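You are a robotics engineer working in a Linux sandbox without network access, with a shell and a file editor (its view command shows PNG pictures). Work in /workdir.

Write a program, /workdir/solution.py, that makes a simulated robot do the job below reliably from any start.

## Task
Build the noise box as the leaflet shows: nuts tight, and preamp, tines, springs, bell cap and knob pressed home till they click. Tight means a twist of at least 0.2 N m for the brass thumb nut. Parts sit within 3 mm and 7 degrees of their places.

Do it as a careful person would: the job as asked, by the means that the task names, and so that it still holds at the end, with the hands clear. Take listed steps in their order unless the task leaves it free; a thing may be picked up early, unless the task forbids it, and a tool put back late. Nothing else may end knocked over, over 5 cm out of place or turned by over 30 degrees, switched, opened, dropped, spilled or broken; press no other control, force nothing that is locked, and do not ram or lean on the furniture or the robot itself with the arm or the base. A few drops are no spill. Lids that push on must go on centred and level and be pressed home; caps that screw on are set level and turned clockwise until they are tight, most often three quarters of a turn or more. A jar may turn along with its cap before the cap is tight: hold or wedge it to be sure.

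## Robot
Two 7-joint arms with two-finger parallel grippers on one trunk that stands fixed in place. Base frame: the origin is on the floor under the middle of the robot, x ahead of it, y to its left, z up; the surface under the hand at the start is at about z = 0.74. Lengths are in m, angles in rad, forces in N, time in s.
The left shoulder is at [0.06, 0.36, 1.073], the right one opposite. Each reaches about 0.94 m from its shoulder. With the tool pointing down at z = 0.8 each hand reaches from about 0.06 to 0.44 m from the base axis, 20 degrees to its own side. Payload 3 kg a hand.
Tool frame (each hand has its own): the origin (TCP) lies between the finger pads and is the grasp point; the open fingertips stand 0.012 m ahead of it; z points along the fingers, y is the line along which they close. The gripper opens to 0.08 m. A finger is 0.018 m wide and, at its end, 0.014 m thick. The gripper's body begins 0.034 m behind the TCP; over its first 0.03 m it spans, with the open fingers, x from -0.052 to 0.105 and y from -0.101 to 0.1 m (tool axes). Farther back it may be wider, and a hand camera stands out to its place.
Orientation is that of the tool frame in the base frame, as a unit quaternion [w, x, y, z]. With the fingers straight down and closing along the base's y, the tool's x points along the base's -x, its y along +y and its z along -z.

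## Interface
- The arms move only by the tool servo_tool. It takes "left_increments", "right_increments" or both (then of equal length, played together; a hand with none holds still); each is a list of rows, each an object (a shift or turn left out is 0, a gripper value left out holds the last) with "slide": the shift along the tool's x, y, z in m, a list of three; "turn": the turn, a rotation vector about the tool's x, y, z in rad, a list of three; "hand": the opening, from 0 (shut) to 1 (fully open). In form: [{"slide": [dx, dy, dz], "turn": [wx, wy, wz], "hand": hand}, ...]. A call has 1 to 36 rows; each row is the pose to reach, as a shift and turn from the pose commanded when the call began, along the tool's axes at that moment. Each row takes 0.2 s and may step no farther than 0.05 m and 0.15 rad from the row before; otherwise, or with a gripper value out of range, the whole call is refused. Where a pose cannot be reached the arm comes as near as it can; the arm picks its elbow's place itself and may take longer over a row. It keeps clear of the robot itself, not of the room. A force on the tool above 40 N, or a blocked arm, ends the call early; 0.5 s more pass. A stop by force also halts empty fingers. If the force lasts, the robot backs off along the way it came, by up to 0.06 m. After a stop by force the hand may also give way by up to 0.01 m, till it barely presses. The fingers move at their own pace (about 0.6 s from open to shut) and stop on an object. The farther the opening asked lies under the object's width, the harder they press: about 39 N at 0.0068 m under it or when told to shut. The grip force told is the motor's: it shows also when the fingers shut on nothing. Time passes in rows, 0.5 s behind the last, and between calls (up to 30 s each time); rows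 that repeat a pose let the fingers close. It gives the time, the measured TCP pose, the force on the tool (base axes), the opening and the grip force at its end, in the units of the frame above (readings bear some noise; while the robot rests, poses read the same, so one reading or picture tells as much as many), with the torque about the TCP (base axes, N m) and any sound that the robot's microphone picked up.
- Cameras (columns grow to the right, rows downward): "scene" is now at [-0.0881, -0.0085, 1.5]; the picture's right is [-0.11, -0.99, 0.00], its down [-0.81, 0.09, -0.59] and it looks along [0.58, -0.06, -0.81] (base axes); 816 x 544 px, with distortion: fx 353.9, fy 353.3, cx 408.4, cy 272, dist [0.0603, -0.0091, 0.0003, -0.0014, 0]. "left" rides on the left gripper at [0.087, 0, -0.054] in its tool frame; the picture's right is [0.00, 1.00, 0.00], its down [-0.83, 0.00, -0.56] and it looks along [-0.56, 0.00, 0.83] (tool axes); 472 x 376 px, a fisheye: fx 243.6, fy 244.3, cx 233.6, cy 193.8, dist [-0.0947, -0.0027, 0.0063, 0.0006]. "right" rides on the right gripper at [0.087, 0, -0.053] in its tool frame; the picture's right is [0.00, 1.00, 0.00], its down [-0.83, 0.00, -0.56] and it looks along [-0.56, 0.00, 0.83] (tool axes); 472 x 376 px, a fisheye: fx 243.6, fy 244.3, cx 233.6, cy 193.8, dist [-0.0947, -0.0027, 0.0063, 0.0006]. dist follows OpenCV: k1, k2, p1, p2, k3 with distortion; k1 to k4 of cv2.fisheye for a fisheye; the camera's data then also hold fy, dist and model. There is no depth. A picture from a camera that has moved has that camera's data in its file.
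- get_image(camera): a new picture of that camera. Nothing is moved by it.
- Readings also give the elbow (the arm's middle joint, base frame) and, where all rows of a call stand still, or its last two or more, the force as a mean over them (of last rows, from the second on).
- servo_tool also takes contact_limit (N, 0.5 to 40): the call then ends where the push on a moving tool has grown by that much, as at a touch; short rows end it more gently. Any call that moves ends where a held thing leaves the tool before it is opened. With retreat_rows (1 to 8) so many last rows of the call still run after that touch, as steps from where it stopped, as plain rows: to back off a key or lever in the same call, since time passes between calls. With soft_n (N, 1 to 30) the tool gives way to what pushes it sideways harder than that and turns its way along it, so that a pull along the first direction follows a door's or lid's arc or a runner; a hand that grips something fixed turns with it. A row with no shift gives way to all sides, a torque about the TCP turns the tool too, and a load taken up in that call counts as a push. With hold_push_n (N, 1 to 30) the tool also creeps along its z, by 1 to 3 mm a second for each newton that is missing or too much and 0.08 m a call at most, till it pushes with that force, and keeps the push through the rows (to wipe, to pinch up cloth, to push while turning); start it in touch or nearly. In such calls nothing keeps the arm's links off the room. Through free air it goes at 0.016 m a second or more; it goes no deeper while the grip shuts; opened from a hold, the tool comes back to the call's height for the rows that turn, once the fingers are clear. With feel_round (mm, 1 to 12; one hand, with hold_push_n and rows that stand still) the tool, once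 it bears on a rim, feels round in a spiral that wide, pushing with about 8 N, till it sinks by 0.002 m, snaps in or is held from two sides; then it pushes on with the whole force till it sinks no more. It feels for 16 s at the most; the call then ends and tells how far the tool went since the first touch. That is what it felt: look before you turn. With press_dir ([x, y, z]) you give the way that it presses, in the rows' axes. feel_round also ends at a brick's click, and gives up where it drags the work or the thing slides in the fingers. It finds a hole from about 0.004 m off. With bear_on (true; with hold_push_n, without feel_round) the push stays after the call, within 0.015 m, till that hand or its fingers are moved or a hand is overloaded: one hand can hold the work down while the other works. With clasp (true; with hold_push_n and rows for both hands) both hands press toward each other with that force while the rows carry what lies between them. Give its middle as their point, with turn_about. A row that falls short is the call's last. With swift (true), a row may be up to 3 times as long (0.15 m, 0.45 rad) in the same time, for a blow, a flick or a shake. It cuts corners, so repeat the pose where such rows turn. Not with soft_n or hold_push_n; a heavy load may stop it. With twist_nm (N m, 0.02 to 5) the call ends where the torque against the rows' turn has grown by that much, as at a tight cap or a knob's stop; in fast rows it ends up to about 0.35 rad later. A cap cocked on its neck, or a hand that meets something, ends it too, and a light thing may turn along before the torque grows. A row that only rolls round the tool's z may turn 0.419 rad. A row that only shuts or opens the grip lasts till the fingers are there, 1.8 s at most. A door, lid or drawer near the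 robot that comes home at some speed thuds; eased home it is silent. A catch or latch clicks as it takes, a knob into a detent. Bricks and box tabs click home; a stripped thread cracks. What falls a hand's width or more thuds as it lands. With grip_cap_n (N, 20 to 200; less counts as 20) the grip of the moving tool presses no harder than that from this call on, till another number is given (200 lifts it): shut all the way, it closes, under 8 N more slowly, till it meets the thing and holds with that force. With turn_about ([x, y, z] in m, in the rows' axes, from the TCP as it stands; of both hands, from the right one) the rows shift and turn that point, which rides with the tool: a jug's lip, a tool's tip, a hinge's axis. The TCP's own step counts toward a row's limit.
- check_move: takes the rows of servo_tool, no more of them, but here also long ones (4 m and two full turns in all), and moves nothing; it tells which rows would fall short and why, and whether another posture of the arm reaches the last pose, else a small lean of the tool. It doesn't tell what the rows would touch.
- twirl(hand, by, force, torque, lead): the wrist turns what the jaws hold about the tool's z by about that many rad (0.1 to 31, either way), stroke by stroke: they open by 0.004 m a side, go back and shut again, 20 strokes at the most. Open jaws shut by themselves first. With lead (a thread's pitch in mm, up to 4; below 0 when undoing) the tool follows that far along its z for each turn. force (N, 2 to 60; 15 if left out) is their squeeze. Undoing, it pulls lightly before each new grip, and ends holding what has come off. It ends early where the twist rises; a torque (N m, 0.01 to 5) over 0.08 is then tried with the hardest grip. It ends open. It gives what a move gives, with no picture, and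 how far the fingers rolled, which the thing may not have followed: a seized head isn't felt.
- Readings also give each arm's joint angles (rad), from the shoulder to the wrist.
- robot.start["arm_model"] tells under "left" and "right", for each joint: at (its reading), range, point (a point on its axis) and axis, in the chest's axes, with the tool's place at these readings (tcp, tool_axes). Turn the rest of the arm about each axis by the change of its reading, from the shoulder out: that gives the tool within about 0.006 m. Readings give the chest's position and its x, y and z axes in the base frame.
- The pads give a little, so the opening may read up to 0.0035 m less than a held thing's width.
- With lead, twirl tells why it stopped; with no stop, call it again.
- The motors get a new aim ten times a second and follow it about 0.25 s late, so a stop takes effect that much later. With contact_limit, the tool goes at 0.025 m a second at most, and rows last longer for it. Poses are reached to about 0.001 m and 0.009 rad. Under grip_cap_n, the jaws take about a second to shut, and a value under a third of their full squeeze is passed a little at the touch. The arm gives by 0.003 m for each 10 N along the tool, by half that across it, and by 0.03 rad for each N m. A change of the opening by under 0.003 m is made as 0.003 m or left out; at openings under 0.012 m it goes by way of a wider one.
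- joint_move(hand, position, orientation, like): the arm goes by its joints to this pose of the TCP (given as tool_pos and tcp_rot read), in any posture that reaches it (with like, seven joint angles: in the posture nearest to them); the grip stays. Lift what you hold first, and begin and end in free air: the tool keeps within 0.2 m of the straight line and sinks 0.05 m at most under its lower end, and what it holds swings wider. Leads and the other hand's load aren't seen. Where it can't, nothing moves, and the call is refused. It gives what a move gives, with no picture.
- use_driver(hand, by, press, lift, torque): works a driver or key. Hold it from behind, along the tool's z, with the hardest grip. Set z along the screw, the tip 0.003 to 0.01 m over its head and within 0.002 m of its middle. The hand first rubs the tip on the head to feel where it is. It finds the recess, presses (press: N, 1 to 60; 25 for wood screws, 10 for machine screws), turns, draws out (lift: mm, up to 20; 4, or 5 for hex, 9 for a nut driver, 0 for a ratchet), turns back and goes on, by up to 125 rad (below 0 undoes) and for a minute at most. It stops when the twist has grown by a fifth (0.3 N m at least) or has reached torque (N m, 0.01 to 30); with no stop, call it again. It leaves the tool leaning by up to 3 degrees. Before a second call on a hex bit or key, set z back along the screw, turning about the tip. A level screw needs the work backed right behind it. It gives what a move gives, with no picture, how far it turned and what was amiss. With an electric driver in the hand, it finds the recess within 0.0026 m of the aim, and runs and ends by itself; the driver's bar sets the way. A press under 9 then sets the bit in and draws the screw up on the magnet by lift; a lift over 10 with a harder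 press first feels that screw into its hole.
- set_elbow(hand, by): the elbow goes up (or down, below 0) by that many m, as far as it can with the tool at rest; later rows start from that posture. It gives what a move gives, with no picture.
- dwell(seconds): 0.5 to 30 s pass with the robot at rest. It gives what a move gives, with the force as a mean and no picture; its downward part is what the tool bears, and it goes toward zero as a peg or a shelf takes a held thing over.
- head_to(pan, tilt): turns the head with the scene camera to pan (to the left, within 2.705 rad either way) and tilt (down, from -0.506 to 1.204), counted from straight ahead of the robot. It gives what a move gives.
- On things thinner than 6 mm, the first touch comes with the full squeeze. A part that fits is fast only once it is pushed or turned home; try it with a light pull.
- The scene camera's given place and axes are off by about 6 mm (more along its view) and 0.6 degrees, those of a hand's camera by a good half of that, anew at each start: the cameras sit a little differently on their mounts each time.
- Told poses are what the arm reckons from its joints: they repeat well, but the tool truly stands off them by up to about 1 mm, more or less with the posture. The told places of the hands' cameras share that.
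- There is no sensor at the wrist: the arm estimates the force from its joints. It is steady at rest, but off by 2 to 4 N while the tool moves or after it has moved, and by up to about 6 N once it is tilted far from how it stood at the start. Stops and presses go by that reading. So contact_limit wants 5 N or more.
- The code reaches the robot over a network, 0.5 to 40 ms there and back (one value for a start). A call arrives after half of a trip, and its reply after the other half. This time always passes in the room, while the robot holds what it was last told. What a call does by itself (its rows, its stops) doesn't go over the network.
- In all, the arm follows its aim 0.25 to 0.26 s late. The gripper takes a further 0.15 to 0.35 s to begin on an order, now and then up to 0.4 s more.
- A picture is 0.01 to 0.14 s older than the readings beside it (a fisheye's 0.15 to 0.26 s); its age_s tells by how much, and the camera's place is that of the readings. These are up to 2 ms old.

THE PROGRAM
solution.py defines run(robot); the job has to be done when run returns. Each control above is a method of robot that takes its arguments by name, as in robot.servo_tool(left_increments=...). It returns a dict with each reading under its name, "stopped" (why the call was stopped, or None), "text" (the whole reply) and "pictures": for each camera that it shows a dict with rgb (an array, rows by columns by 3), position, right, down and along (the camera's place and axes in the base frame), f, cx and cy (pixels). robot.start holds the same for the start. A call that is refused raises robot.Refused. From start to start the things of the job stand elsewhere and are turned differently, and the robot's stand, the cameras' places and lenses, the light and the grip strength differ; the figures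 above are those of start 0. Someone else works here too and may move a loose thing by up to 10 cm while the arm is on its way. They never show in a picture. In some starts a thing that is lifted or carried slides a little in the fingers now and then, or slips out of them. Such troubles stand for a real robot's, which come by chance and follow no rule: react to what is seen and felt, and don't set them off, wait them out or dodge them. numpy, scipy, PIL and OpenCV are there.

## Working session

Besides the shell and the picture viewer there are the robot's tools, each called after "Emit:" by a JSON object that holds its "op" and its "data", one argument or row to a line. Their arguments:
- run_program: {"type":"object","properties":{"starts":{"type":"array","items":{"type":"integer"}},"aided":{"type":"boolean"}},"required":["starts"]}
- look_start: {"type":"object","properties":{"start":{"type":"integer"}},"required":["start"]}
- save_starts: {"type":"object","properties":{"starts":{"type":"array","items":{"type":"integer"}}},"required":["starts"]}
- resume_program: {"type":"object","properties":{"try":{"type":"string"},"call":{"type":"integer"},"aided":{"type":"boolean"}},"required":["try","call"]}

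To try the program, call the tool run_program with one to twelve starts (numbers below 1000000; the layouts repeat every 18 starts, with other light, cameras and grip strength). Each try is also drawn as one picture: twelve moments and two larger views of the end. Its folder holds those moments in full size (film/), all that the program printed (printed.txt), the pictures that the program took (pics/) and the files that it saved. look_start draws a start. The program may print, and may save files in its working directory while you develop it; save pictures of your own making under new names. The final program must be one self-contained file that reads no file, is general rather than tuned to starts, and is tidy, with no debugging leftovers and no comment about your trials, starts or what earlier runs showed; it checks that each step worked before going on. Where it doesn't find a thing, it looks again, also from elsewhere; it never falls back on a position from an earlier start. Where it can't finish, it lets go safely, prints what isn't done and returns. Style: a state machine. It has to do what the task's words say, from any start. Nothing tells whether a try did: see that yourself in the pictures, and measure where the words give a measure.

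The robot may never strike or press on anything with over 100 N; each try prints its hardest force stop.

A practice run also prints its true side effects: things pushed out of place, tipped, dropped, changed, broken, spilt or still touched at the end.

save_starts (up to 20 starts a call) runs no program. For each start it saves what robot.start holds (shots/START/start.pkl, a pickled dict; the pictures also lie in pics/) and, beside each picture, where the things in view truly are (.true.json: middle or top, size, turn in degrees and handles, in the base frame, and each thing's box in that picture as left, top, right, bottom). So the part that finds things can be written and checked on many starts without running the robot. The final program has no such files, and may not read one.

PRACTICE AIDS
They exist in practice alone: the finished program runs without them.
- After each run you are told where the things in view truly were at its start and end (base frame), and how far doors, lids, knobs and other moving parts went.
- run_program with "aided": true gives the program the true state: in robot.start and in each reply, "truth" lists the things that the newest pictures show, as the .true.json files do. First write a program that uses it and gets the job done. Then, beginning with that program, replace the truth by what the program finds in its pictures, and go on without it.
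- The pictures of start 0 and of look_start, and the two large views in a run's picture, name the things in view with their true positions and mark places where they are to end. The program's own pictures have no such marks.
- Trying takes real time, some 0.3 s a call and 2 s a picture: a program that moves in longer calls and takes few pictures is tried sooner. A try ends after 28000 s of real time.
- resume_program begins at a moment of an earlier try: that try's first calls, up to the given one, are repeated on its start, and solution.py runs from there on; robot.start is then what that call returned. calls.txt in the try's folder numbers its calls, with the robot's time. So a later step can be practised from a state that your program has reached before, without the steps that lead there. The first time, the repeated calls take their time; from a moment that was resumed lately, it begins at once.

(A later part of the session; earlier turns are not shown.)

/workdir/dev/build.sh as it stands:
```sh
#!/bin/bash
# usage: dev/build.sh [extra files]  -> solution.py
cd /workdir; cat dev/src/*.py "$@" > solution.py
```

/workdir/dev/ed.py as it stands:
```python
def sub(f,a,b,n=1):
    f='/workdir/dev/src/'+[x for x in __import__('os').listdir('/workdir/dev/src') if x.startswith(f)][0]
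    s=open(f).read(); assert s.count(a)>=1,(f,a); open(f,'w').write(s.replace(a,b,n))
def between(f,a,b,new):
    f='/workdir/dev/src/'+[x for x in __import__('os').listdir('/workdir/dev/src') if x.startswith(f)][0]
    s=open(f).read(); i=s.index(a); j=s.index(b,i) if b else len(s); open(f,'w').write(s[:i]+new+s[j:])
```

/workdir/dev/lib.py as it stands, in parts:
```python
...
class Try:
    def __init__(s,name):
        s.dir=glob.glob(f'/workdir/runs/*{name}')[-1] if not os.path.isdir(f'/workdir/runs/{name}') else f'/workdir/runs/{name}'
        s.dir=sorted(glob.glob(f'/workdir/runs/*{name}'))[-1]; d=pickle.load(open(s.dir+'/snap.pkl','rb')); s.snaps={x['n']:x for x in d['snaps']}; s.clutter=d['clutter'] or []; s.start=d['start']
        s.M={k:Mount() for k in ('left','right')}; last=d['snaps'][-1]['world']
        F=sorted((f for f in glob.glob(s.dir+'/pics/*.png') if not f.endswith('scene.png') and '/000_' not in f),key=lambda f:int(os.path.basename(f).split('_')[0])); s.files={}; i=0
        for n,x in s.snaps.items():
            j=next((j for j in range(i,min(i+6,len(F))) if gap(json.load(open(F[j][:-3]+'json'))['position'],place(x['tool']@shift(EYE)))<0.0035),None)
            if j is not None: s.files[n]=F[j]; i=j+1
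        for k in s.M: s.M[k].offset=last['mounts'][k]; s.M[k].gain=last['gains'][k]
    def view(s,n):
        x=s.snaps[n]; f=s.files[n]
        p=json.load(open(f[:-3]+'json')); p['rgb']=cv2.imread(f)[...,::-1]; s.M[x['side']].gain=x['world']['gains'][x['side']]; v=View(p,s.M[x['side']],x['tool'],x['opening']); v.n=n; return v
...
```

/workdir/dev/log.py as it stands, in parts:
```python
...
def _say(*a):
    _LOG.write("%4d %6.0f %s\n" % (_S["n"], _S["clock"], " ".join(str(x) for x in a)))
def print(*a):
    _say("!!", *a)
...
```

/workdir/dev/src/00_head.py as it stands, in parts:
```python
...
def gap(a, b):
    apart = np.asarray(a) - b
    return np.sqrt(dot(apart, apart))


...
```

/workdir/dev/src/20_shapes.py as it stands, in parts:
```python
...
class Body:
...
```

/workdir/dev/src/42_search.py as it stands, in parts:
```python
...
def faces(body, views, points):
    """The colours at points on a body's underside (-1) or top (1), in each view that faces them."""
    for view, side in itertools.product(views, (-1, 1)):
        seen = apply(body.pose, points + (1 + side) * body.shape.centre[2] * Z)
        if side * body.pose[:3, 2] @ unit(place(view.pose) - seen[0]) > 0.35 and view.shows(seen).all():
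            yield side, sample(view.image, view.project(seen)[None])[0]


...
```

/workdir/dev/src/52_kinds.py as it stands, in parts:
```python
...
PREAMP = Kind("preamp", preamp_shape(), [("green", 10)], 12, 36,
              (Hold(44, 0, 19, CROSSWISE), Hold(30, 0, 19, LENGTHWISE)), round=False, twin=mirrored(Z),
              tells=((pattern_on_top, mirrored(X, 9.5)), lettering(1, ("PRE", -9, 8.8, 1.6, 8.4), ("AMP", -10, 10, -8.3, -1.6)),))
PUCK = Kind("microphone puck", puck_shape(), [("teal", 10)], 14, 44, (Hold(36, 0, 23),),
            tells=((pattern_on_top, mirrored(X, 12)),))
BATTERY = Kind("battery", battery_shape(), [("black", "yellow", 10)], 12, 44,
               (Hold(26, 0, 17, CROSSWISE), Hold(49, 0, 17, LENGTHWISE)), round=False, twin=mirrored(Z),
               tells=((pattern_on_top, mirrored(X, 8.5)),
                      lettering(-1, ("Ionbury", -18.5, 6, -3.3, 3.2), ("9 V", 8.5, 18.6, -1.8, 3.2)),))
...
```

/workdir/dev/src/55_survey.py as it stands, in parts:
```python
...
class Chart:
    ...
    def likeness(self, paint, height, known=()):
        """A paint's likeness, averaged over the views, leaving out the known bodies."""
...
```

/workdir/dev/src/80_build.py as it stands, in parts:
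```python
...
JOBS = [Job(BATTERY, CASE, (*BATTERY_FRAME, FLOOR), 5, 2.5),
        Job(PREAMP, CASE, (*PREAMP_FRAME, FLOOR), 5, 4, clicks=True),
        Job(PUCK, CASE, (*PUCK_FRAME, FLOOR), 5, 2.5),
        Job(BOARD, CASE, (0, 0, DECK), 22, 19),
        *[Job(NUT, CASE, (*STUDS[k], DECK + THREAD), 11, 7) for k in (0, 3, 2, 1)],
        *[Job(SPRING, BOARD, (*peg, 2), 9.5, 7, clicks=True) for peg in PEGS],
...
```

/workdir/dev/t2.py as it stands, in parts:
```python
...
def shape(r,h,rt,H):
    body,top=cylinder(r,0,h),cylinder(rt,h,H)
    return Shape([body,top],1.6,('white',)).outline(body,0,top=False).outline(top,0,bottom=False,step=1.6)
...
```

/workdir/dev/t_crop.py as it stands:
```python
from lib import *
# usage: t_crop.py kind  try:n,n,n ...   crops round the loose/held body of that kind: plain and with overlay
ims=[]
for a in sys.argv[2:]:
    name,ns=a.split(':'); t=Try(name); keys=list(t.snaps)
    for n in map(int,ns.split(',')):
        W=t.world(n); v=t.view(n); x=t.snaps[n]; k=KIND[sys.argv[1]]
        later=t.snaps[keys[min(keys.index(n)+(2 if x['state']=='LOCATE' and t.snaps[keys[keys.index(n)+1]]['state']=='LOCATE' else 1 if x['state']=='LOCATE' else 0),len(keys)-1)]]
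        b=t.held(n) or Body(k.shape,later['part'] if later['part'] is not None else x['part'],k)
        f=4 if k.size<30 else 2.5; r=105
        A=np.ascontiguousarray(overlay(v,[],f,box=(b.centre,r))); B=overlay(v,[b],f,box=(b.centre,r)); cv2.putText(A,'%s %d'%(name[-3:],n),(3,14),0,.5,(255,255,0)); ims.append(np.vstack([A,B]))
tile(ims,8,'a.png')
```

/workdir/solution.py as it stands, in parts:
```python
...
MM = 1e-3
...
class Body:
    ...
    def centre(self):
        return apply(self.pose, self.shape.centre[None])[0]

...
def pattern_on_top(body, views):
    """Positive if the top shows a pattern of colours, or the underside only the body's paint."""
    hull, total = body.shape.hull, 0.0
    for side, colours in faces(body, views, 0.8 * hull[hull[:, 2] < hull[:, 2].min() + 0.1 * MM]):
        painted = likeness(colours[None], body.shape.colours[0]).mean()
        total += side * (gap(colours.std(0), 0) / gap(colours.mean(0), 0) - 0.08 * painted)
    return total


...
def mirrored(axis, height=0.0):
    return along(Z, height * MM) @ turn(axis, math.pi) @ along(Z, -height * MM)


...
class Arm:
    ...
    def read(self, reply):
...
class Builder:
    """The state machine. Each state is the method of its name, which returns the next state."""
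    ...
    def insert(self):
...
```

```bash
cd /workdir/dev && export OMP_NUM_THREADS=1 OPENBLAS_NUM_THREADS=1 && cat > t5.py <<'E'
from lib import *
import re
for k in (BATTERY,PREAMP,PUCK):
  out=[]
  for d in sorted(glob.glob('/workdir/runs/02[45]*')+glob.glob('/workdir/runs/01[78]*')):
    try: t=Try(os.path.basename(d))
    except Exception: continue
    keys=list(t.snaps)
    for i,n in enumerate(keys[:-2]):
        x=[t.snaps[m] for m in keys[i:i+3]]
        if JOBS[x[0]['job']].kind is k and [y['state'] for y in x]==['LOCATE','LOCATE','PICK'] and all(y['n'] in t.files for y in x):
            b=Body(k.shape,x[2]['part'],k); hull=k.shape.hull; pts=0.8*hull[hull[:,2]<hull[:,2].min()+1e-4]
            r=[(s,gap(c.std(0),0),gap(c.mean(0),0),likeness(c[None],k.shape.colours[0]).mean()) for s,c in faces(b,[t.view(y['n']) for y in x[:2]],pts)]
            out.append((np.mean([a[1]/(a[2]+100) for a in r]) if r else -1,d[-3:],n,' '.join('%d sd%.0f m%.0f p%.2f'%a for a in r)))
  print(k.name,len(out)); [print('  %.3f'%o[0],*o[1:]) for o in sorted(out)[:7]]
E
python t5.py
```

```text
battery 36
  0.038 290 111 1 sd7 m92 p0.91 1 sd7 m88 p0.94
  0.182 272 86 1 sd42 m200 p0.00 1 sd56 m152 p0.35
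  0.204 271 100 1 sd54 m192 p0.08 1 sd65 m190 p0.15
  0.208 271 76 1 sd55 m193 p0.08 1 sd67 m193 p0.14
  0.220 292 82 1 sd50 m180 p0.10 1 sd69 m162 p0.38
  0.222 295 112 1 sd67 m167 p0.31 1 sd52 m170 p0.16
  0.230 244 77 1 sd48 m111 p0.46 1 sd50 m118 p0.44
preamp 40
  0.091 242 143 1 sd31 m183 p0.88 1 sd22 m208 p0.81
  0.100 304 117 1 sd49 m209 p0.86 1 sd14 m242 p0.15
  0.112 291 117 1 sd37 m179 p0.86 1 sd26 m182 p0.80
  0.113 271 129 1 sd30 m189 p0.85 1 sd34 m182 p0.88
  0.130 280 104 1 sd30 m178 p0.87 1 sd41 m173 p0.86
  0.137 292 150 1 sd50 m202 p0.83 1 sd33 m206 p0.83
  0.137 295 168 1 sd30 m204 p0.83 1 sd52 m194 p0.85
microphone puck 44
  0.028 218 212 1 sd7 m185 p1.00 1 sd9 m178 p1.00
  0.028 218 200 1 sd9 m189 p1.00 1 sd7 m184 p1.00
  0.088 278 146 1 sd25 m187 p0.00
  0.089 276 149 1 sd57 m231 p0.00 1 sd2 m239 p0.00
  0.100 293 165 1 sd65 m255 p0.00 1 sd7 m292 p0.00
  0.123 291 170 1 sd29 m210 p0.00 1 sd46 m201 p0.00
  0.125 239 132 1 sd71 m234 p0.00 1 sd13 m264 p0.00
```

```bash
cd /workdir && export OMP_NUM_THREADS=1 OPENBLAS_NUM_THREADS=1 && python - <<'E'
import sys; sys.path.insert(0,'dev')
from ed import *
sub('42',"total += side * (gap(colours.std(0), 0) / gap(colours.mean(0), 0) - 0.08 * painted)","total += side * (gap(colours.std(0), 0) - 16 * painted)")
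E
cat > dev/flip.py <<'E'

# ---- development: turns some parts over first, to practise righting them
DEV_SKIP = 7
DEV_JOBS = [0, 1, 2, 3, 4, 17, 18]
Builder.TIME_LIMIT = 1600
_FLIPS = {0: 2, 1: 2, 2: 2, 4: 2, 17: 2, 18: 2}
_pick = Builder.pick
def _flipping(B):
    k = JOBS.index(B.job)
    if _FLIPS.get(k):
        _FLIPS[k] -= 1; B.part.pose = B.part.pose @ mirrored(X, 9 if k == 4 else B.part.shape.centre[2] / MM); B.setbacks -= 1; _say("    FLIPPED belief")
    return _pick(B)
Builder.pick = _flipping
E
dev/build.sh dev/log.py dev/flip.py; python -c "import ast;ast.parse(open('solution.py').read())"
```

```text
(no output)
```

Emit:
{"op": "run_program", "data": {
  "starts": [288,294,297,301],
  "aided": true
}}

```text
start 288: the program ran to its end; ended at 1618 s after 1121 calls; force stops 0; side effects: none; picture: runs/026_start288/film.png
truly, at the start (base frame, m): teal microphone puck middle [0.29, 0.179, 0.761], turned 25.0 degrees; block battery middle [0.318, 0.125, 0.757], turned -5.0 degrees; soundboard middle [0.526, 0.152, 0.776], turned 161.0 degrees; copper bell middle [0.376, -0.413, 0.758], turned 14.0 degrees; green preamp block middle [0.28, -0.034, 0.758], turned 116.0 degrees; brass thumb nut middle [0.285, -0.204, 0.756], turned -92.0 degrees; brass thumb nut middle [0.622, -0.058, 0.747], turned 118.0 degrees; brass thumb nut middle [0.289, -0.411, 0.756], turned 64.0 degrees; brass thumb nut middle [0.312, -0.364, 0.756], turned -102.0 degrees; coil spring middle [0.633, -0.252, 0.75], turned 131.0 degrees; coil spring middle [0.465, -0.383, 0.778], turned -89.0 degrees; coil spring middle [0.465, -0.441, 0.778], turned -89.0 degrees; red tine middle [0.547, -0.43, 0.809], turned -95.0 degrees; orange tine middle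 [0.547, -0.31, 0.804], turned -92.0 degrees; yellow tine middle [0.547, -0.51, 0.799], turned -89.0 degrees; green tine middle [0.547, -0.35, 0.794], turned -94.0 degrees
truly, at the end (base frame, m): soundboard middle [0.476, -0.136, 0.81], turned -89.0 degrees; copper bell middle [0.325, 0.052, 0.758], turned 24.0 degrees; brass thumb nut middle [0.285, -0.203, 0.756], turned -92.0 degrees; brass thumb nut middle [0.421, -0.033, 0.802], turned -104.0 degrees; brass thumb nut middle [0.289, -0.41, 0.756], turned 64.0 degrees; brass thumb nut middle [0.312, -0.363, 0.756], turned -102.0 degrees; coil spring middle [0.633, -0.252, 0.75], turned 131.0 degrees; coil spring middle [0.465, -0.382, 0.778], turned -89.0 degrees; coil spring middle [0.465, -0.44, 0.778], turned -89.0 degrees; red tine middle [0.547, -0.429, 0.809], turned -95.0 degrees; orange tine middle [0.547, -0.309, 0.804], turned -92.0 degrees; yellow tine middle [0.547, -0.509, 0.799], turned -89.0 degrees; green tine middle [0.547, -0.349, 0.794], turned -94.0 degrees; blue tine middle [0.547, -0.469, 0.789], turned -85.0 degrees; purple tine middle [0.547, -0.389, 0.784], turned -87.0 degrees; white bell cap middle [0.265, -0.363, 0.749], turned 97.0 degrees
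left 2 skipped None troubles 17loc 17ins 17ins 17ins 17ins 17ins 17ins 17ins cpu 224 mem 298

start 294: the program ran to its end; ended at 1616 s after 1078 calls; force stops 0; side effects: none; picture: runs/026_start294/film.png
truly, at the start (base frame, m): teal microphone puck middle [0.349, 0.128, 0.761], turned 127.0 degrees; block battery middle [0.314, 0.015, 0.754], turned 80.0 degrees; soundboard middle [0.6, 0.229, 0.777], turned 14.0 degrees; copper bell middle [0.426, -0.427, 0.758], turned -109.0 degrees; green preamp block middle [0.358, 0.225, 0.758], turned -17.0 degrees; brass thumb nut middle [0.712, 0.028, 0.747], turned 128.0 degrees; brass thumb nut middle [0.495, -0.284, 0.756], turned 137.0 degrees; brass thumb nut middle [0.327, -0.089, 0.756], turned 104.0 degrees; brass thumb nut middle [0.354, -0.316, 0.756], turned 45.0 degrees; coil spring middle [0.659, -0.033, 0.755], turned 37.0 degrees; coil spring middle [0.515, -0.333, 0.778], turned -89.0 degrees; coil spring middle [0.515, -0.391, 0.778], turned -89.0 degrees; red tine middle [0.597, -0.38, 0.809], turned -95.0 degrees; orange tine middle [0.597, -0.26, 0.804], turned -92.0 degrees; yellow tine middle [0.597, -0.46, 0.799], turned -89.0 degrees; green tine middle [0.597, -0.3, 0.794], turned -94.0 degrees
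truly, at the end (base frame, m): soundboard middle [0.529, -0.09, 0.81], turned -88.0 degrees; copper bell middle [0.377, 0.133, 0.758], turned -98.0 degrees; brass thumb nut middle [0.473, 0.012, 0.802], turned -90.0 degrees; brass thumb nut middle [0.496, -0.284, 0.756], turned 137.0 degrees; brass thumb nut middle [0.327, -0.089, 0.756], turned 104.0 degrees; brass thumb nut middle [0.355, -0.316, 0.756], turned 45.0 degrees; coil spring middle [0.658, -0.032, 0.755], turned 84.0 degrees; coil spring middle [0.516, -0.333, 0.778], turned -89.0 degrees; coil spring middle [0.516, -0.391, 0.778], turned -89.0 degrees; red tine middle [0.598, -0.38, 0.809], turned -95.0 degrees; orange tine middle [0.598, -0.26, 0.804], turned -92.0 degrees; yellow tine middle [0.598, -0.46, 0.799], turned -89.0 degrees; green tine middle [0.598, -0.3, 0.794], turned -94.0 degrees; blue tine middle [0.598, -0.42, 0.789], turned -85.0 degrees; purple tine middle [0.598, -0.34, 0.784], turned -87.0 degrees; white bell cap middle [0.686, -0.461, 0.749], turned -32.0 degrees
left 2 skipped None troubles 1set 1set 17loc 17ins 17ins 17ins 17ins cpu 180 mem 298

start 297: the program ran to its end; ended at 1604 s after 1052 calls; force stops 0; side effects: none; picture: runs/026_start297/film.png
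truly, at the start (base frame, m): teal microphone puck middle [0.501, 0.286, 0.761], turned -164.0 degrees; block battery middle [0.518, 0.223, 0.757], turned 98.0 degrees; soundboard middle [0.682, 0.251, 0.778], turned 155.0 degrees; copper bell middle [0.417, -0.005, 0.756], turned 145.0 degrees; green preamp block middle [0.412, 0.265, 0.755], turned -124.0 degrees; brass thumb nut middle [0.408, 0.214, 0.747], turned -2.0 degrees; brass thumb nut middle [0.437, 0.127, 0.756], turned -38.0 degrees; brass thumb nut middle [0.407, 0.055, 0.747], turned -89.0 degrees; brass thumb nut middle [0.411, -0.224, 0.752], turned -93.0 degrees; coil spring middle [0.778, -0.501, 0.75], turned 74.0 degrees; coil spring middle [0.615, -0.333, 0.778], turned -89.0 degrees; coil spring middle [0.615, -0.391, 0.778], turned -89.0 degrees; red tine middle [0.697, -0.38, 0.809], turned -95.0 degrees; orange tine middle [0.697, -0.26, 0.804], turned -92.0 degrees; yellow tine middle [0.697, -0.46, 0.799], turned -89.0 degrees; green tine middle [0.697, -0.3, 0.794], turned -94.0 degrees
truly, at the end (base frame, m): soundboard middle [0.629, -0.09, 0.81], turned -88.0 degrees; copper bell middle [0.502, 0.102, 0.758], turned 173.0 degrees; brass thumb nut middle [0.408, 0.214, 0.747], turned -2.0 degrees; brass thumb nut middle [0.573, 0.011, 0.802], turned 56.0 degrees; brass thumb nut middle [0.407, 0.055, 0.747], turned -89.0 degrees; brass thumb nut middle [0.411, -0.224, 0.752], turned -93.0 degrees; coil spring middle [0.778, -0.501, 0.75], turned 74.0 degrees; coil spring middle [0.615, -0.333, 0.778], turned -89.0 degrees; coil spring middle [0.615, -0.391, 0.778], turned -89.0 degrees; red tine middle [0.697, -0.38, 0.809], turned -95.0 degrees; orange tine middle [0.697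, -0.26, 0.804], turned -92.0 degrees; yellow tine middle [0.697, -0.46, 0.799], turned -89.0 degrees; green tine middle [0.697, -0.3, 0.794], turned -94.0 degrees; blue tine middle [0.697, -0.42, 0.789], turned -85.0 degrees; purple tine middle [0.697, -0.34, 0.784], turned -87.0 degrees; white bell cap middle [0.595, -0.294, 0.758], turned -168.0 degrees
left 2 skipped None troubles 0pic 0loc 17loc 17ins 17ins 17ins 17ins cpu 200 mem 298

start 301: the program ran to its end; ended at 1612 s after 1070 calls; force stops 0; side effects: none; picture: runs/026_start301/film.png
truly, at the start (base frame, m): teal microphone puck middle [0.435, 0.076, 0.761], turned -122.0 degrees; block battery middle [0.539, 0.201, 0.757], turned -29.0 degrees; soundboard middle [0.65, 0.128, 0.778], turned -91.0 degrees; copper bell middle [0.41, -0.387, 0.754], turned -114.0 degrees; green preamp block middle [0.539, 0.086, 0.758], turned -45.0 degrees; brass thumb nut middle [0.442, -0.226, 0.756], turned 31.0 degrees; brass thumb nut middle [0.436, 0.013, 0.756], turned -76.0 degrees; brass thumb nut middle [0.449, 0.132, 0.756], turned -104.0 degrees; brass thumb nut middle [0.398, -0.294, 0.747], turned 29.0 degrees; coil spring middle [0.614, -0.513, 0.759], turned 172.0 degrees; coil spring middle [0.615, -0.383, 0.778], turned -89.0 degrees; coil spring middle [0.615, -0.441, 0.778], turned -89.0 degrees; red tine middle [0.697, -0.43, 0.809], turned -95.0 degrees; orange tine middle [0.697, -0.31, 0.804], turned -92.0 degrees; yellow tine middle [0.697, -0.51, 0.799], turned -89.0 degrees; green tine middle [0.697, -0.35, 0.794], turned -94.0 degrees
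truly, at the end (base frame, m): soundboard middle [0.624, -0.137, 0.81], turned -87.0 degrees; copper bell middle [0.475, 0.111, 0.758], turned -71.0 degrees; brass thumb nut middle [0.442, -0.226, 0.756], turned 31.0 degrees; brass thumb nut middle [0.436, 0.013, 0.756], turned -76.0 degrees; brass thumb nut middle [0.565, -0.037, 0.802], turned 172.0 degrees; brass thumb nut middle [0.398, -0.294, 0.747], turned 29.0 degrees; coil spring middle [0.614, -0.511, 0.758], turned 89.0 degrees; coil spring middle [0.615, -0.383, 0.778], turned -89.0 degrees; coil spring middle [0.615, -0.441, 0.778], turned -89.0 degrees; red tine middle [0.697, -0.43, 0.809], turned -95.0 degrees; orange tine middle [0.697, -0.31, 0.804], turned -92.0 degrees; yellow tine middle [0.697, -0.51, 0.799], turned -89.0 degrees; green tine middle [0.697, -0.35, 0.794], turned -94.0 degrees; blue tine middle [0.697, -0.47, 0.789], turned -85.0 degrees; purple tine middle [0.697, -0.39, 0.784], turned -87.0 degrees; white bell cap middle [0.78, -0.441, 0.75], turned 70.0 degrees
left 1 skipped ['bell'] troubles 0loc 0set 17loc 17ins 17ins 17ins 17ins 17ins 17pic 17rec cpu 199 mem 298
```

```bash
cd /workdir; for s in 288 301; do echo "-- $s"; grep -E '==|locate|grasp|!!|FLIP' runs/026_start$s/log.txt | grep -v -E 'm0\.' | cut -c1-130 | head -95; done
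```

```text
-- 288
  78     93 == 0 battery
  84    130     locate battery(-265,-118,8)t0 m1.99 err(-0.7,0.2,0.2) t0/0 v [81, 84]
  84    130     FLIPPED belief
  84    130     grasp right c10.0 w49 lean 20/160 at(-0,0,-2) RELAY
 106    169     locate battery(-196,-113,12)t89 m1.62 err(-1.7,0.6,-0.8) t89/90 v [102, 106]
 106    169     FLIPPED belief
 106    169     grasp right c4.1 w49 lean 11/80 at(-0,9,9) RELAY
 129    204     locate battery(-197,-109,7)t178 m1.77 err(-0.4,1.3,-0.7) t178/180 v [125, 129]
 137    220     locate battery(-197,-109,8)t178 m1.62 err(-0.1,1.3,0.0) t178/180 v [125, 129, 132, 137]
 145    232     locate battery(-197,-109,8)t2 m1.68 err(-0.2,1.3,0.3) t2/180 v [125, 129, 132, 137, 140, 145]
 145    232     grasp left c1.1 w49 lean 2/0 at(0,0,21) 
 175    275 == 1 preamp
 182    285     locate preamp(-106,-155,10)t0 m1.77 err(0.1,0.5,0.4) t0/0 v [179, 182]
 182    285     FLIPPED belief
 182    285     grasp left c10.0 w44 lean 20/160 at(0,0,-0) RELAY
 205    325     locate preamp(-187,-113,14)t88 m1.77 err(-0.2,-0.4,-0.6) t88/90 v [201, 205]
 205    325     FLIPPED belief
 205    325     grasp right c3.7 w44 lean 12/80 at(9,0,9) RELAY
 225    356     locate preamp(-164,-115,9)t0 m2.14 err(0.0,0.2,0.0) t0/0 v [221, 225]
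 231    368     locate preamp(-164,-115,9)t0 m2.07 err(-0.1,0.4,0.0) t0/0 v [221, 225, 228, 231]
 238    380     locate preamp(-164,-116,9)t0 m2.08 err(-0.2,0.5,-0.2) t0/0 v [221, 225, 228, 231, 234, 238]
 238    380     grasp right c0.9 w44 lean 0/0 at(0,0,21) 
 258    411 == 2 microphone puck
 265    420     locate microphone puck(-319,-144,12)t0 m1.65 err(1.1,0.1,-0.4) t0/0 v [262, 265]
 265    420     FLIPPED belief
 265    420     grasp right c9.5 w36 lean 20/160 at(-0,-0,6) RELAY
 286    453     locate microphone puck(-159,-117,17)t94 m1.94 err(-0.3,0.6,-0.6) t94/90 v [282, 286]
 286    453     FLIPPED belief
 286    453     grasp left c3.5 w36 lean 6/80 at(-0,0,12) RELAY
 307    488     locate microphone puck(-192,-116,12)t0 m1.90 err(0.4,0.4,-0.4) t0/0 v [303, 307]
 314    501     locate microphone puck(-192,-116,12)t0 m1.73 err(0.4,0.4,-0.2) t0/0 v [303, 307, 310, 314]
 320    511     locate microphone puck(-192,-116,12)t0 m1.75 err(0.5,0.4,-0.1) t0/0 v [303, 307, 310, 314, 317, 320]
 320    511     grasp right c0.3 w36 lean 0/0 at(-0,0,21) 
 340    535 == 3 soundboard
 347    544     locate soundboard(-292,91,28)t3 m1.65 err(0.3,0.5,0.7) t3/3 v [343, 347]
 347    544     grasp left c0.5 w18 lean 3/0 at(0,10,16) 
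 379    588 == 4 thumb nut
 386    599     locate thumb nut(-82,188,-2)t0 m2.04 err(1.0,0.3,-0.6) t0/0 v [382, 386]
 386    599     FLIPPED belief
 386    599     grasp right c15.6 w25 lean 20/160 at(-0,-0,-2) RELAY
 408    633     locate thumb nut(-202,-109,6)t0 m1.91 err(0.6,0.1,-0.8) t0/0 v [404, 408]
 408    633     FLIPPED belief
 408    633     grasp left c10.0 w25 lean 20/160 at(-2,3,-2) RELAY
 430    666     locate thumb nut(-191,-107,11)t90 m1.59 err(0.6,0.8,-1.8) t90/90 v [426, 430]
 437    680     locate thumb nut(-191,-107,12)t90 m1.55 err(0.8,0.6,-1.1) t90/90 v [426, 430, 433, 437]
 445    694     locate thumb nut(-191,-107,12)t91 m1.59 err(0.7,0.7,-1.1) t91/90 v [426, 430, 433, 437, 440, 445]
 445    694     grasp right c4.1 w25 lean 11/80 at(1,-9,14) RELAY
 469    729     locate thumb nut(-167,-109,6)t0 m1.92 err(0.5,0.7,-0.6) t0/0 v [465, 469]
 477    744     locate thumb nut(-167,-109,7)t0 m1.79 err(0.6,0.7,-0.3) t0/0 v [465, 469, 472, 477]
 486    758     locate thumb nut(-167,-109,7)t0 m1.80 err(0.5,0.7,-0.4) t0/0 v [465, 469, 472, 477, 481, 486]
 486    758     grasp left c0.3 w25 lean 0/0 at(0,0,16) 
 547    877 == 17 bell
 555    890     locate bell(273,-59,9)t0 m2.28 err(0.5,0.2,-0.4) t0/0 v [551, 555]
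 555    890     FLIPPED belief
 555    890     grasp right c10.6 w48 lean 20/160 at(-0,-0,-2) RELAY
 581    934     locate bell(-226,-91,8)t0 m1.68 err(0.8,0.4,-0.7) t0/180 v [581, 577]
 581    934 !! bell, locate: it is not where it was
 582    937 == 17 bell
 589    946     locate bell(-226,-91,8)t0 m1.75 err(0.7,0.1,-0.8) t0/180 v [585, 589]
 589    946     FLIPPED belief
 589    946     grasp right c9.9 w48 lean 20/160 at(0,-0,-2) RELAY
 612    979     locate bell(-170,-124,8)t0 m1.71 err(0.4,0.3,-0.6) t0/180 v [608, 612]
 612    979     grasp left c0.6 w48 lean 0/0 at(0,0,16) 
 652   1018 !! bell, insert: it does not go in
 665   1037     locate bell(-134,-110,9)t0 m1.75 err(0.6,0.1,-0.5) t0/180 v [661, 665]
 672   1049     locate bell(-134,-110,8)t0 m1.75 err(0.4,0.1,-0.7) t0/180 v [661, 665, 668, 672]
 680   1064     locate bell(-134,-110,9)t0 m1.65 err(0.5,0.2,-0.6) t0/180 v [661, 665, 668, 672, 676, 680]
 680   1064     grasp right c0.6 w48 lean 0/0 at(0,0,16) 
 717   1101 !! bell, insert: it does not go in
 729   1119     locate bell(-192,-109,9)t0 m1.60 err(0.4,-0.2,-0.2) t0/180 v [726, 729]
 736   1129     locate bell(-192,-109,8)t0 m1.64 err(0.1,-0.0,-0.6) t0/180 v [726, 729, 733, 736]
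 747   1145     locate bell(-192,-109,9)t0 m1.62 err(0.4,-0.0,-0.5) t0/180 v [726, 729, 733, 736, 741, 747]
 747   1145     grasp right c0.7 w48 lean 0/0 at(0,-0,16) 
 787   1186 !! bell, insert: it does not go in
 800   1205     locate bell(-192,-110,8)t0 m1.72 err(0.4,0.6,-0.7) t0/180 v [796, 800]
 808   1220     locate bell(-192,-110,9)t0 m1.62 err(0.5,0.5,-0.4) t0/180 v [796, 800, 803, 808]
 816   1232     locate bell(-192,-110,8)t0 m1.59 err(0.5,0.6,-0.6) t0/180 v [796, 800, 803, 808, 811, 816]
 816   1232     grasp left c0.6 w48 lean 0/0 at(-0,0,16) 
 856   1274 !! bell, insert: it does not go in
 869   1293     locate bell(-194,-109,8)t0 m1.76 err(1.1,0.5,-0.8) t0/180 v [865, 869]
 876   1306     locate bell(-194,-109,8)t0 m1.68 err(1.1,0.3,-0.6) t0/180 v [865, 869, 872, 876]
 884   1319     locate bell(-194,-109,8)t0 m1.65 err(1.0,0.4,-0.6) t0/180 v [865, 869, 872, 876, 879, 884]
 884   1319     grasp left c0.6 w48 lean 0/0 at(-0,0,16) 
 924   1359 !! bell, insert: it does not go in
 937   1379     locate bell(-193,-110,8)t0 m1.74 err(1.0,0.3,-0.7) t0/180 v [933, 937]
 943   1390     locate bell(-193,-110,8)t0 m1.67 err(1.0,0.2,-0.6) t0/180 v [933, 937, 940, 943]
 952   1405     locate bell(-193,-110,8)t0 m1.66 err(0.9,0.3,-0.7) t0/180 v [933, 937, 940, 943, 948, 952]
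 952   1405     grasp right c0.7 w48 lean 10/10 at(0,0,18) 
 989   1442 !! bell, insert: it does not go in
1002   1461     locate bell(-192,-110,8)t0 m1.83 err(0.6,0.8,-0.8) t0/180 v [998, 1002]
1008   1472     locate bell(-192,-110,8)t0 m1.64 err(0.4,0.9,-0.6) t0/180 v [998, 1002, 1005, 1008]
1018   1488     locate bell(-192,-110,8)t0 m1.61 err(0.4,0.9,-0.7) t0/180 v [998, 1002, 1005, 1008, 1013, 1018]
1018   1488     grasp left c0.7 w48 lean 0/0 at(0,-0,18) 
1058   1529 !! bell, insert: it does not go in
1071   1548     locate bell(-193,-109,8)t0 m1.74 err(0.9,0.2,-0.6) t0/180 v [1067, 1071]
-- 301
  82     95 == 0 battery
  83     95 !! battery, locate: it found no way there; nothing moved
  83     95 == 0 battery
  90    136     locate battery(-342,-47,8)t0 m2.06 err(-1.1,0.4,0.1) t0/0 v [87, 90]
  90    136     FLIPPED belief
  90    136     grasp left c10.0 w26 lean 20/160 at(0,0,-2) RELAY
 111    175     locate battery(-317,-122,9)t0 m1.93 err(-0.1,-0.2,0.4) t0/0 v [108, 111]
 111    175     FLIPPED belief
 111    175     grasp left c10.0 w26 lean 20/160 at(0,-0,-2) RELAY
 121    188 !! battery, set_down: it found no way there; nothing moved
 133    212     locate battery(-346,-82,23)t90 m2.04 err(0.6,0.8,-1.8) t90/90 v [130, 133]
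 141    227     locate battery(-346,-82,24)t90 m1.62 err(0.5,1.1,-1.3) t90/90 v [130, 133, 138, 141]
 148    239     locate battery(-347,-82,24)t90 m1.67 err(0.5,1.2,-1.5) t90/90 v [130, 133, 138, 141, 145, 148]
 148    239     grasp left c3.5 w26 lean 10/80 at(3,0,9) RELAY
 171    273     locate battery(-38,-113,8)t0 m2.13 err(0.7,0.6,0.2) t0/0 v [167, 171]
 178    286     locate battery(-38,-113,8)t0 m2.10 err(0.7,0.5,0.3) t0/0 v [167, 171, 174, 178]
 185    299     locate battery(-38,-113,8)t0 m2.13 err(0.7,0.5,0.1) t0/0 v [167, 171, 174, 178, 181, 185]
 185    299     grasp right c1.2 w49 lean 0/0 at(-0,0,21) 
 205    326 == 1 preamp
 213    337     locate preamp(-227,-46,9)t0 m2.29 err(0.1,0.3,0.2) t0/0 v [209, 213]
 213    337     FLIPPED belief
 213    337     grasp right c10.3 w30 lean 20/160 at(0,0,-0) RELAY
 235    379     locate preamp(347,-110,23)t90 m1.88 err(-0.1,-0.9,0.5) t90/90 v [232, 235]
 235    379     FLIPPED belief
 235    379     grasp right c3.7 w30 lean 40/50 at(-0,0,10) RELAY
 255    410     locate preamp(345,-109,9)t0 m1.84 err(0.2,-0.5,-0.2) t0/180 v [252, 255]
 261    422     locate preamp(345,-110,9)t180 m1.92 err(0.1,-0.6,-0.1) t180/180 v [252, 255, 258, 261]
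 270    436     locate preamp(345,-110,9)t180 m1.99 err(0.0,-0.6,-0.2) t180/180 v [252, 255, 258, 261, 264, 270]
 270    436     grasp right c10.0 w44 lean 40/140 at(4,-0,-0) RELAY
 292    473     locate preamp(347,-110,15)t90 m1.83 err(0.5,-0.3,0.2) t90/90 v [289, 292]
 298    484     locate preamp(347,-110,15)t90 m1.94 err(0.4,-0.2,0.1) t90/90 v [289, 292, 295, 298]
 307    499     locate preamp(347,-110,15)t90 m1.98 err(0.4,-0.1,0.1) t90/90 v [289, 292, 295, 298, 301, 307]
 307    499     grasp right c3.7 w44 lean 10/80 at(-4,0,11) RELAY
 328    530     locate preamp(345,-110,10)t0 m1.88 err(-0.2,-0.6,0.5) t0/0 v [325, 328]
 334    544     locate preamp(345,-110,10)t0 m1.99 err(-0.2,-0.5,0.5) t0/0 v [325, 328, 331, 334]
 340    551     locate preamp(345,-110,10)t0 m2.01 err(-0.3,-0.5,0.6) t0/0 v [325, 328, 331, 334, 337, 340]
 340    551     grasp right c0.9 w30 lean 0/0 at(-0,0,21) 
 360    580 == 2 microphone puck
 368    591     locate microphone puck(-217,-149,12)t0 m2.01 err(0.4,0.1,-0.3) t0/0 v [364, 368]
 368    591     FLIPPED belief
 368    591     grasp left c9.5 w36 lean 20/160 at(-0,0,6) RELAY
 389    623     locate microphone puck(-316,-87,17)t90 m1.80 err(0.1,0.5,-1.2) t90/90 v [386, 389]
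 389    623     FLIPPED belief
 389    623     grasp left c3.8 w36 lean 10/80 at(0,-0,11) RELAY
 411    656     locate microphone puck(-15,-117,12)t0 m1.94 err(1.0,0.4,-0.3) t0/0 v [407, 411]
 418    668     locate microphone puck(-15,-117,12)t0 m1.92 err(0.9,0.2,-0.1) t0/0 v [407, 411, 414, 418]
 425    681     locate microphone puck(-15,-117,12)t0 m1.92 err(0.9,0.2,-0.0) t0/0 v [407, 411, 414, 418, 421, 425]
 425    681     grasp right c0.3 w36 lean 0/0 at(0,-0,21) 
 445    703 == 3 soundboard
 452    713     locate soundboard(-268,66,31)t0 m2.22 err(0.4,0.4,1.4) t0/0 v [448, 452]
 452    713     grasp left c0.3 w18 lean 0/0 at(-0,10,16) 
 484    755 == 4 thumb nut
 491    766     locate thumb nut(-273,-135,7)t0 m2.11 err(0.3,0.4,-0.5) t0/0 v [487, 491]
 491    766     FLIPPED belief
 491    766     grasp right c9.9 w25 lean 20/160 at(-3,-1,-2) RELAY
 514    798     locate thumb nut(-278,-108,11)t89 m1.63 err(3.8,-2.7,-1.7) t89/90 v [510, 514]
 514    798     FLIPPED belief
 514    798     grasp right c3.8 w25 lean 11/80 at(-0,9,12) RELAY
 536    834     locate thumb nut(-281,-114,7)t0 m2.17 err(-0.0,-0.1,-0.4) t0/0 v [532, 536]
 544    849     locate thumb nut(-281,-113,7)t0 m2.07 err(0.2,-0.1,-0.4) t0/0 v [532, 536, 539, 544]
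 551    862     locate thumb nut(-281,-114,7)t0 m2.02 err(0.0,-0.2,-0.4) t0/0 v [532, 536, 539, 544, 547, 551]
 551    862     grasp left c0.2 w25 lean 0/0 at(0,0,16) 
 602    966 == 17 bell
 610    978     locate bell(247,-176,5)t14 m2.43 err(0.8,-0.2,0.1) t14/14 v [607, 610]
 610    978     FLIPPED belief
 610    978     grasp right c9.3 w48 lean 26/140 at(0,0,4) RELAY
 630   1014     locate bell(353,-110,9)t0 m1.83 err(0.4,-0.7,-0.1) t0/180 v [627, 630]
 630   1014 !! bell, locate: it is not where it was
 631   1016 == 17 bell
 637   1024     locate bell(353,-111,9)t0 m1.84 err(-0.0,-0.5,-0.2) t0/180 v [634, 637]
 637   1024     FLIPPED belief
 637   1024     grasp right c9.9 w48 lean 20/160 at(0,0,0) RELAY
 657   1057     locate bell(193,-109,9)t0 m1.88 err(-0.2,-0.6,-0.2) t0/180 v [654, 657]
 657   1057     grasp right c0.6 w48 lean 0/0 at(0,-0,16) 
 694   1093 !! bell, insert: it does not go in
 706   1112     locate bell(-282,-109,9)t0 m1.88 err(0.7,0.2,-0.3) t0/180 v [702, 706]
 714   1126     locate bell(-282,-109,9)t0 m1.81 err(0.8,0.3,-0.4) t0/180 v [702, 706, 709, 714]
 721   1138     locate bell(-282,-109,8)t0 m1.81 err(0.8,0.3,-0.6) t0/180 v [702, 706, 709, 714, 717, 721]
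 721   1138     grasp left c0.8 w48 lean 0/0 at(0,0,18) 
 757   1175 !! bell, insert: it does not go in
 770   1196     locate bell(-251,-109,9)t0 m1.87 err(0.3,0.3,-0.3) t0/180 v [766, 770]
 776   1206     locate bell(-251,-109,9)t0 m1.85 err(0.3,0.2,-0.3) t0/180 v [766, 770, 773, 776]
 783   1220     locate bell(-251,-109,9)t0 m1.80 err(0.3,0.3,-0.5) t0/180 v [766, 770, 773, 776, 780, 783]
 783   1220     grasp left c0.6 w48 lean 0/0 at(0,0,16) 
 823   1259 !! bell, insert: it does not go in
 836   1279     locate bell(-43,-110,9)t0 m1.82 err(0.8,0.1,-0.6) t0/180 v [832, 836]
 842   1290     locate bell(-43,-110,9)t0 m1.82 err(0.8,-0.3,-0.3) t0/180 v [832, 836, 839, 842]
 849   1302     locate bell(-43,-110,8)t0 m1.79 err(0.9,-0.2,-0.6) t0/180 v [832, 836, 839, 842, 846, 849]
 849   1302     grasp left c0.7 w48 lean 0/0 at(0,0,18) 
 886   1338 !! bell, insert: it does not go in
 899   1358     locate bell(-14,-110,8)t0 m1.75 err(0.1,-0.1,-0.6) t0/180 v [895, 899]
 905   1366     locate bell(-14,-110,9)t0 m1.88 err(-0.2,-0.3,-0.5) t0/180 v [895, 899, 902, 905]
 912   1380     locate bell(-14,-110,9)t0 m1.83 err(-0.0,-0.2,-0.6) t0/180 v [895, 899, 902, 905, 909, 912]
 912   1380     grasp left c0.6 w48 lean 0/0 at(0,0,16) 
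 949   1418 !! bell, insert: it does not go in
```

```bash
cd /workdir/dev && export OMP_NUM_THREADS=1 OPENBLAS_NUM_THREADS=1 && python t_crop.py bell 026_start288:551,555,577,581,585,589,672,680 026_start301:607,610,627,630,709,714,717,721 && cp ../tmp/a.png ../tmp/b.png && python t_crop.py battery 026_start288:102,106,125,129,132,137,140,145
```

```text
Traceback (most recent call last):
  File "/workdir/dev/t_crop.py", line 7, in <module>
    W=t.world(n); v=t.view(n); x=t.snaps[n]; k=KIND[sys.argv[1]]
                    ~~~~~~^^^
  File "/workdir/dev/lib.py", line 70, in view
    x=s.snaps[n]; f=s.files[n]
                    ~~~~~~~^^^
KeyError: 607
```

View /workdir/tmp/b.png

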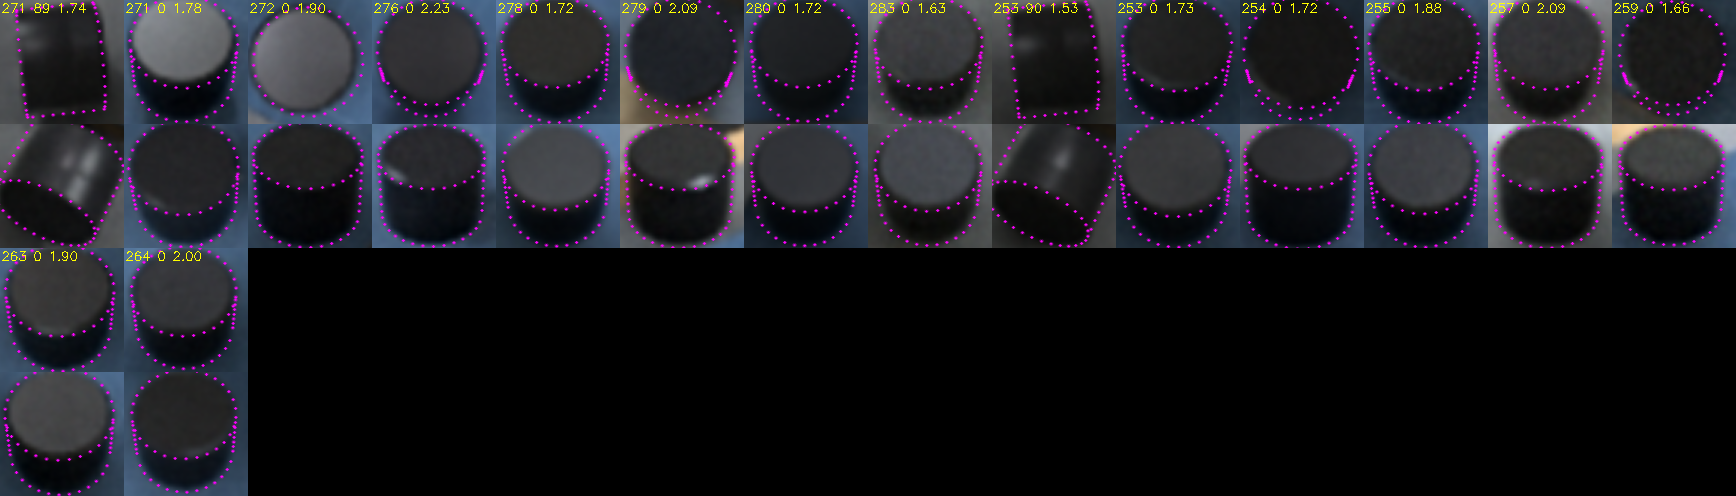

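View /workdir/tmp/a.png

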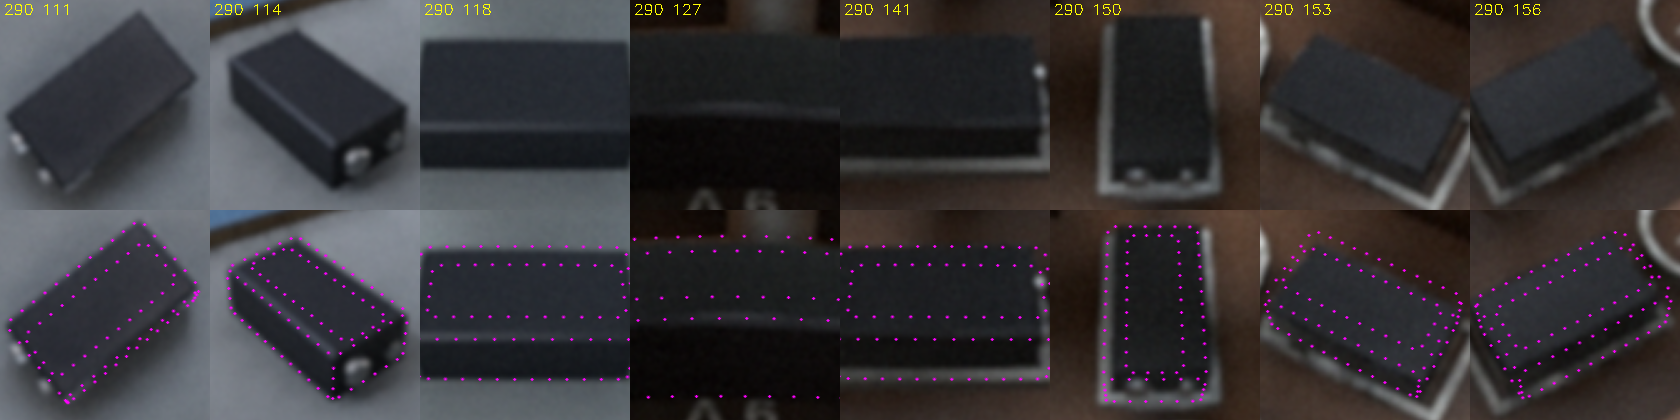

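```bash
cd /workdir/dev && export OMP_NUM_THREADS=1 OPENBLAS_NUM_THREADS=1 && python - <<'E'
from lib import *
for s in (288,294,297,301):
    t=Try('026_start%d'%s); print(s,len(t.snaps),len(t.files),len(glob.glob(t.dir+'/pics/*.png')),[n for n,x in t.snaps.items() if x['job']==17 and n in t.files and x['state']=='LOCATE'][:30])
E
ls ../runs/026_start301/pics | sed -n '150,175p' | tr '\n' ' '
```

```text
288 206 206 209 [551, 555, 577, 581, 585, 589, 608, 612, 661, 665, 668, 672, 676, 680, 726, 729, 733, 736, 741, 747, 796, 800, 803, 808, 811, 816, 865, 869, 872, 876]
294 198 198 201 [743, 747, 766, 769, 773, 776, 795, 798, 843, 847, 850, 856, 859, 862, 910, 914, 917, 923, 926, 929, 975, 978, 982, 987, 990, 994, 1040, 1044, 1047, 1050]
297 193 193 196 [737, 741, 762, 765, 769, 772, 790, 794, 839, 843, 846, 851, 854, 857, 902, 906, 909, 913, 916, 920, 969, 973, 976, 979, 984, 987, 1033, 1037, 1040, 1043]
301 198 0 201 []
265_right.png 268_right.json 268_right.png 273_right.json 273_right.png 286_right.json 286_right.png 290_right.json 290_right.png 293_right.json 293_right.png 296_right.json 296_right.png 299_right.json 299_right.png 306_right.json 306_right.png 313_right.json 313_right.png 326_right.json 326_right.png 329_right.json 329_right.png 332_right.json 332_right.png 336_right.json 
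```

```bash
cd /workdir/dev && export OMP_NUM_THREADS=1 OPENBLAS_NUM_THREADS=1 && sed -i 's/<0.0035),None)/<0.007),None)/' lib.py && python t_crop.py bell 026_start288:551,555,577,581,585,589,672,680 026_start297:737,741,762,765,769,772,790,794 && cp ../tmp/a.png ../tmp/b.png && python t_crop.py battery 026_start288:102,106,125,129,132,137,140,145
```

```text
(no output)
```

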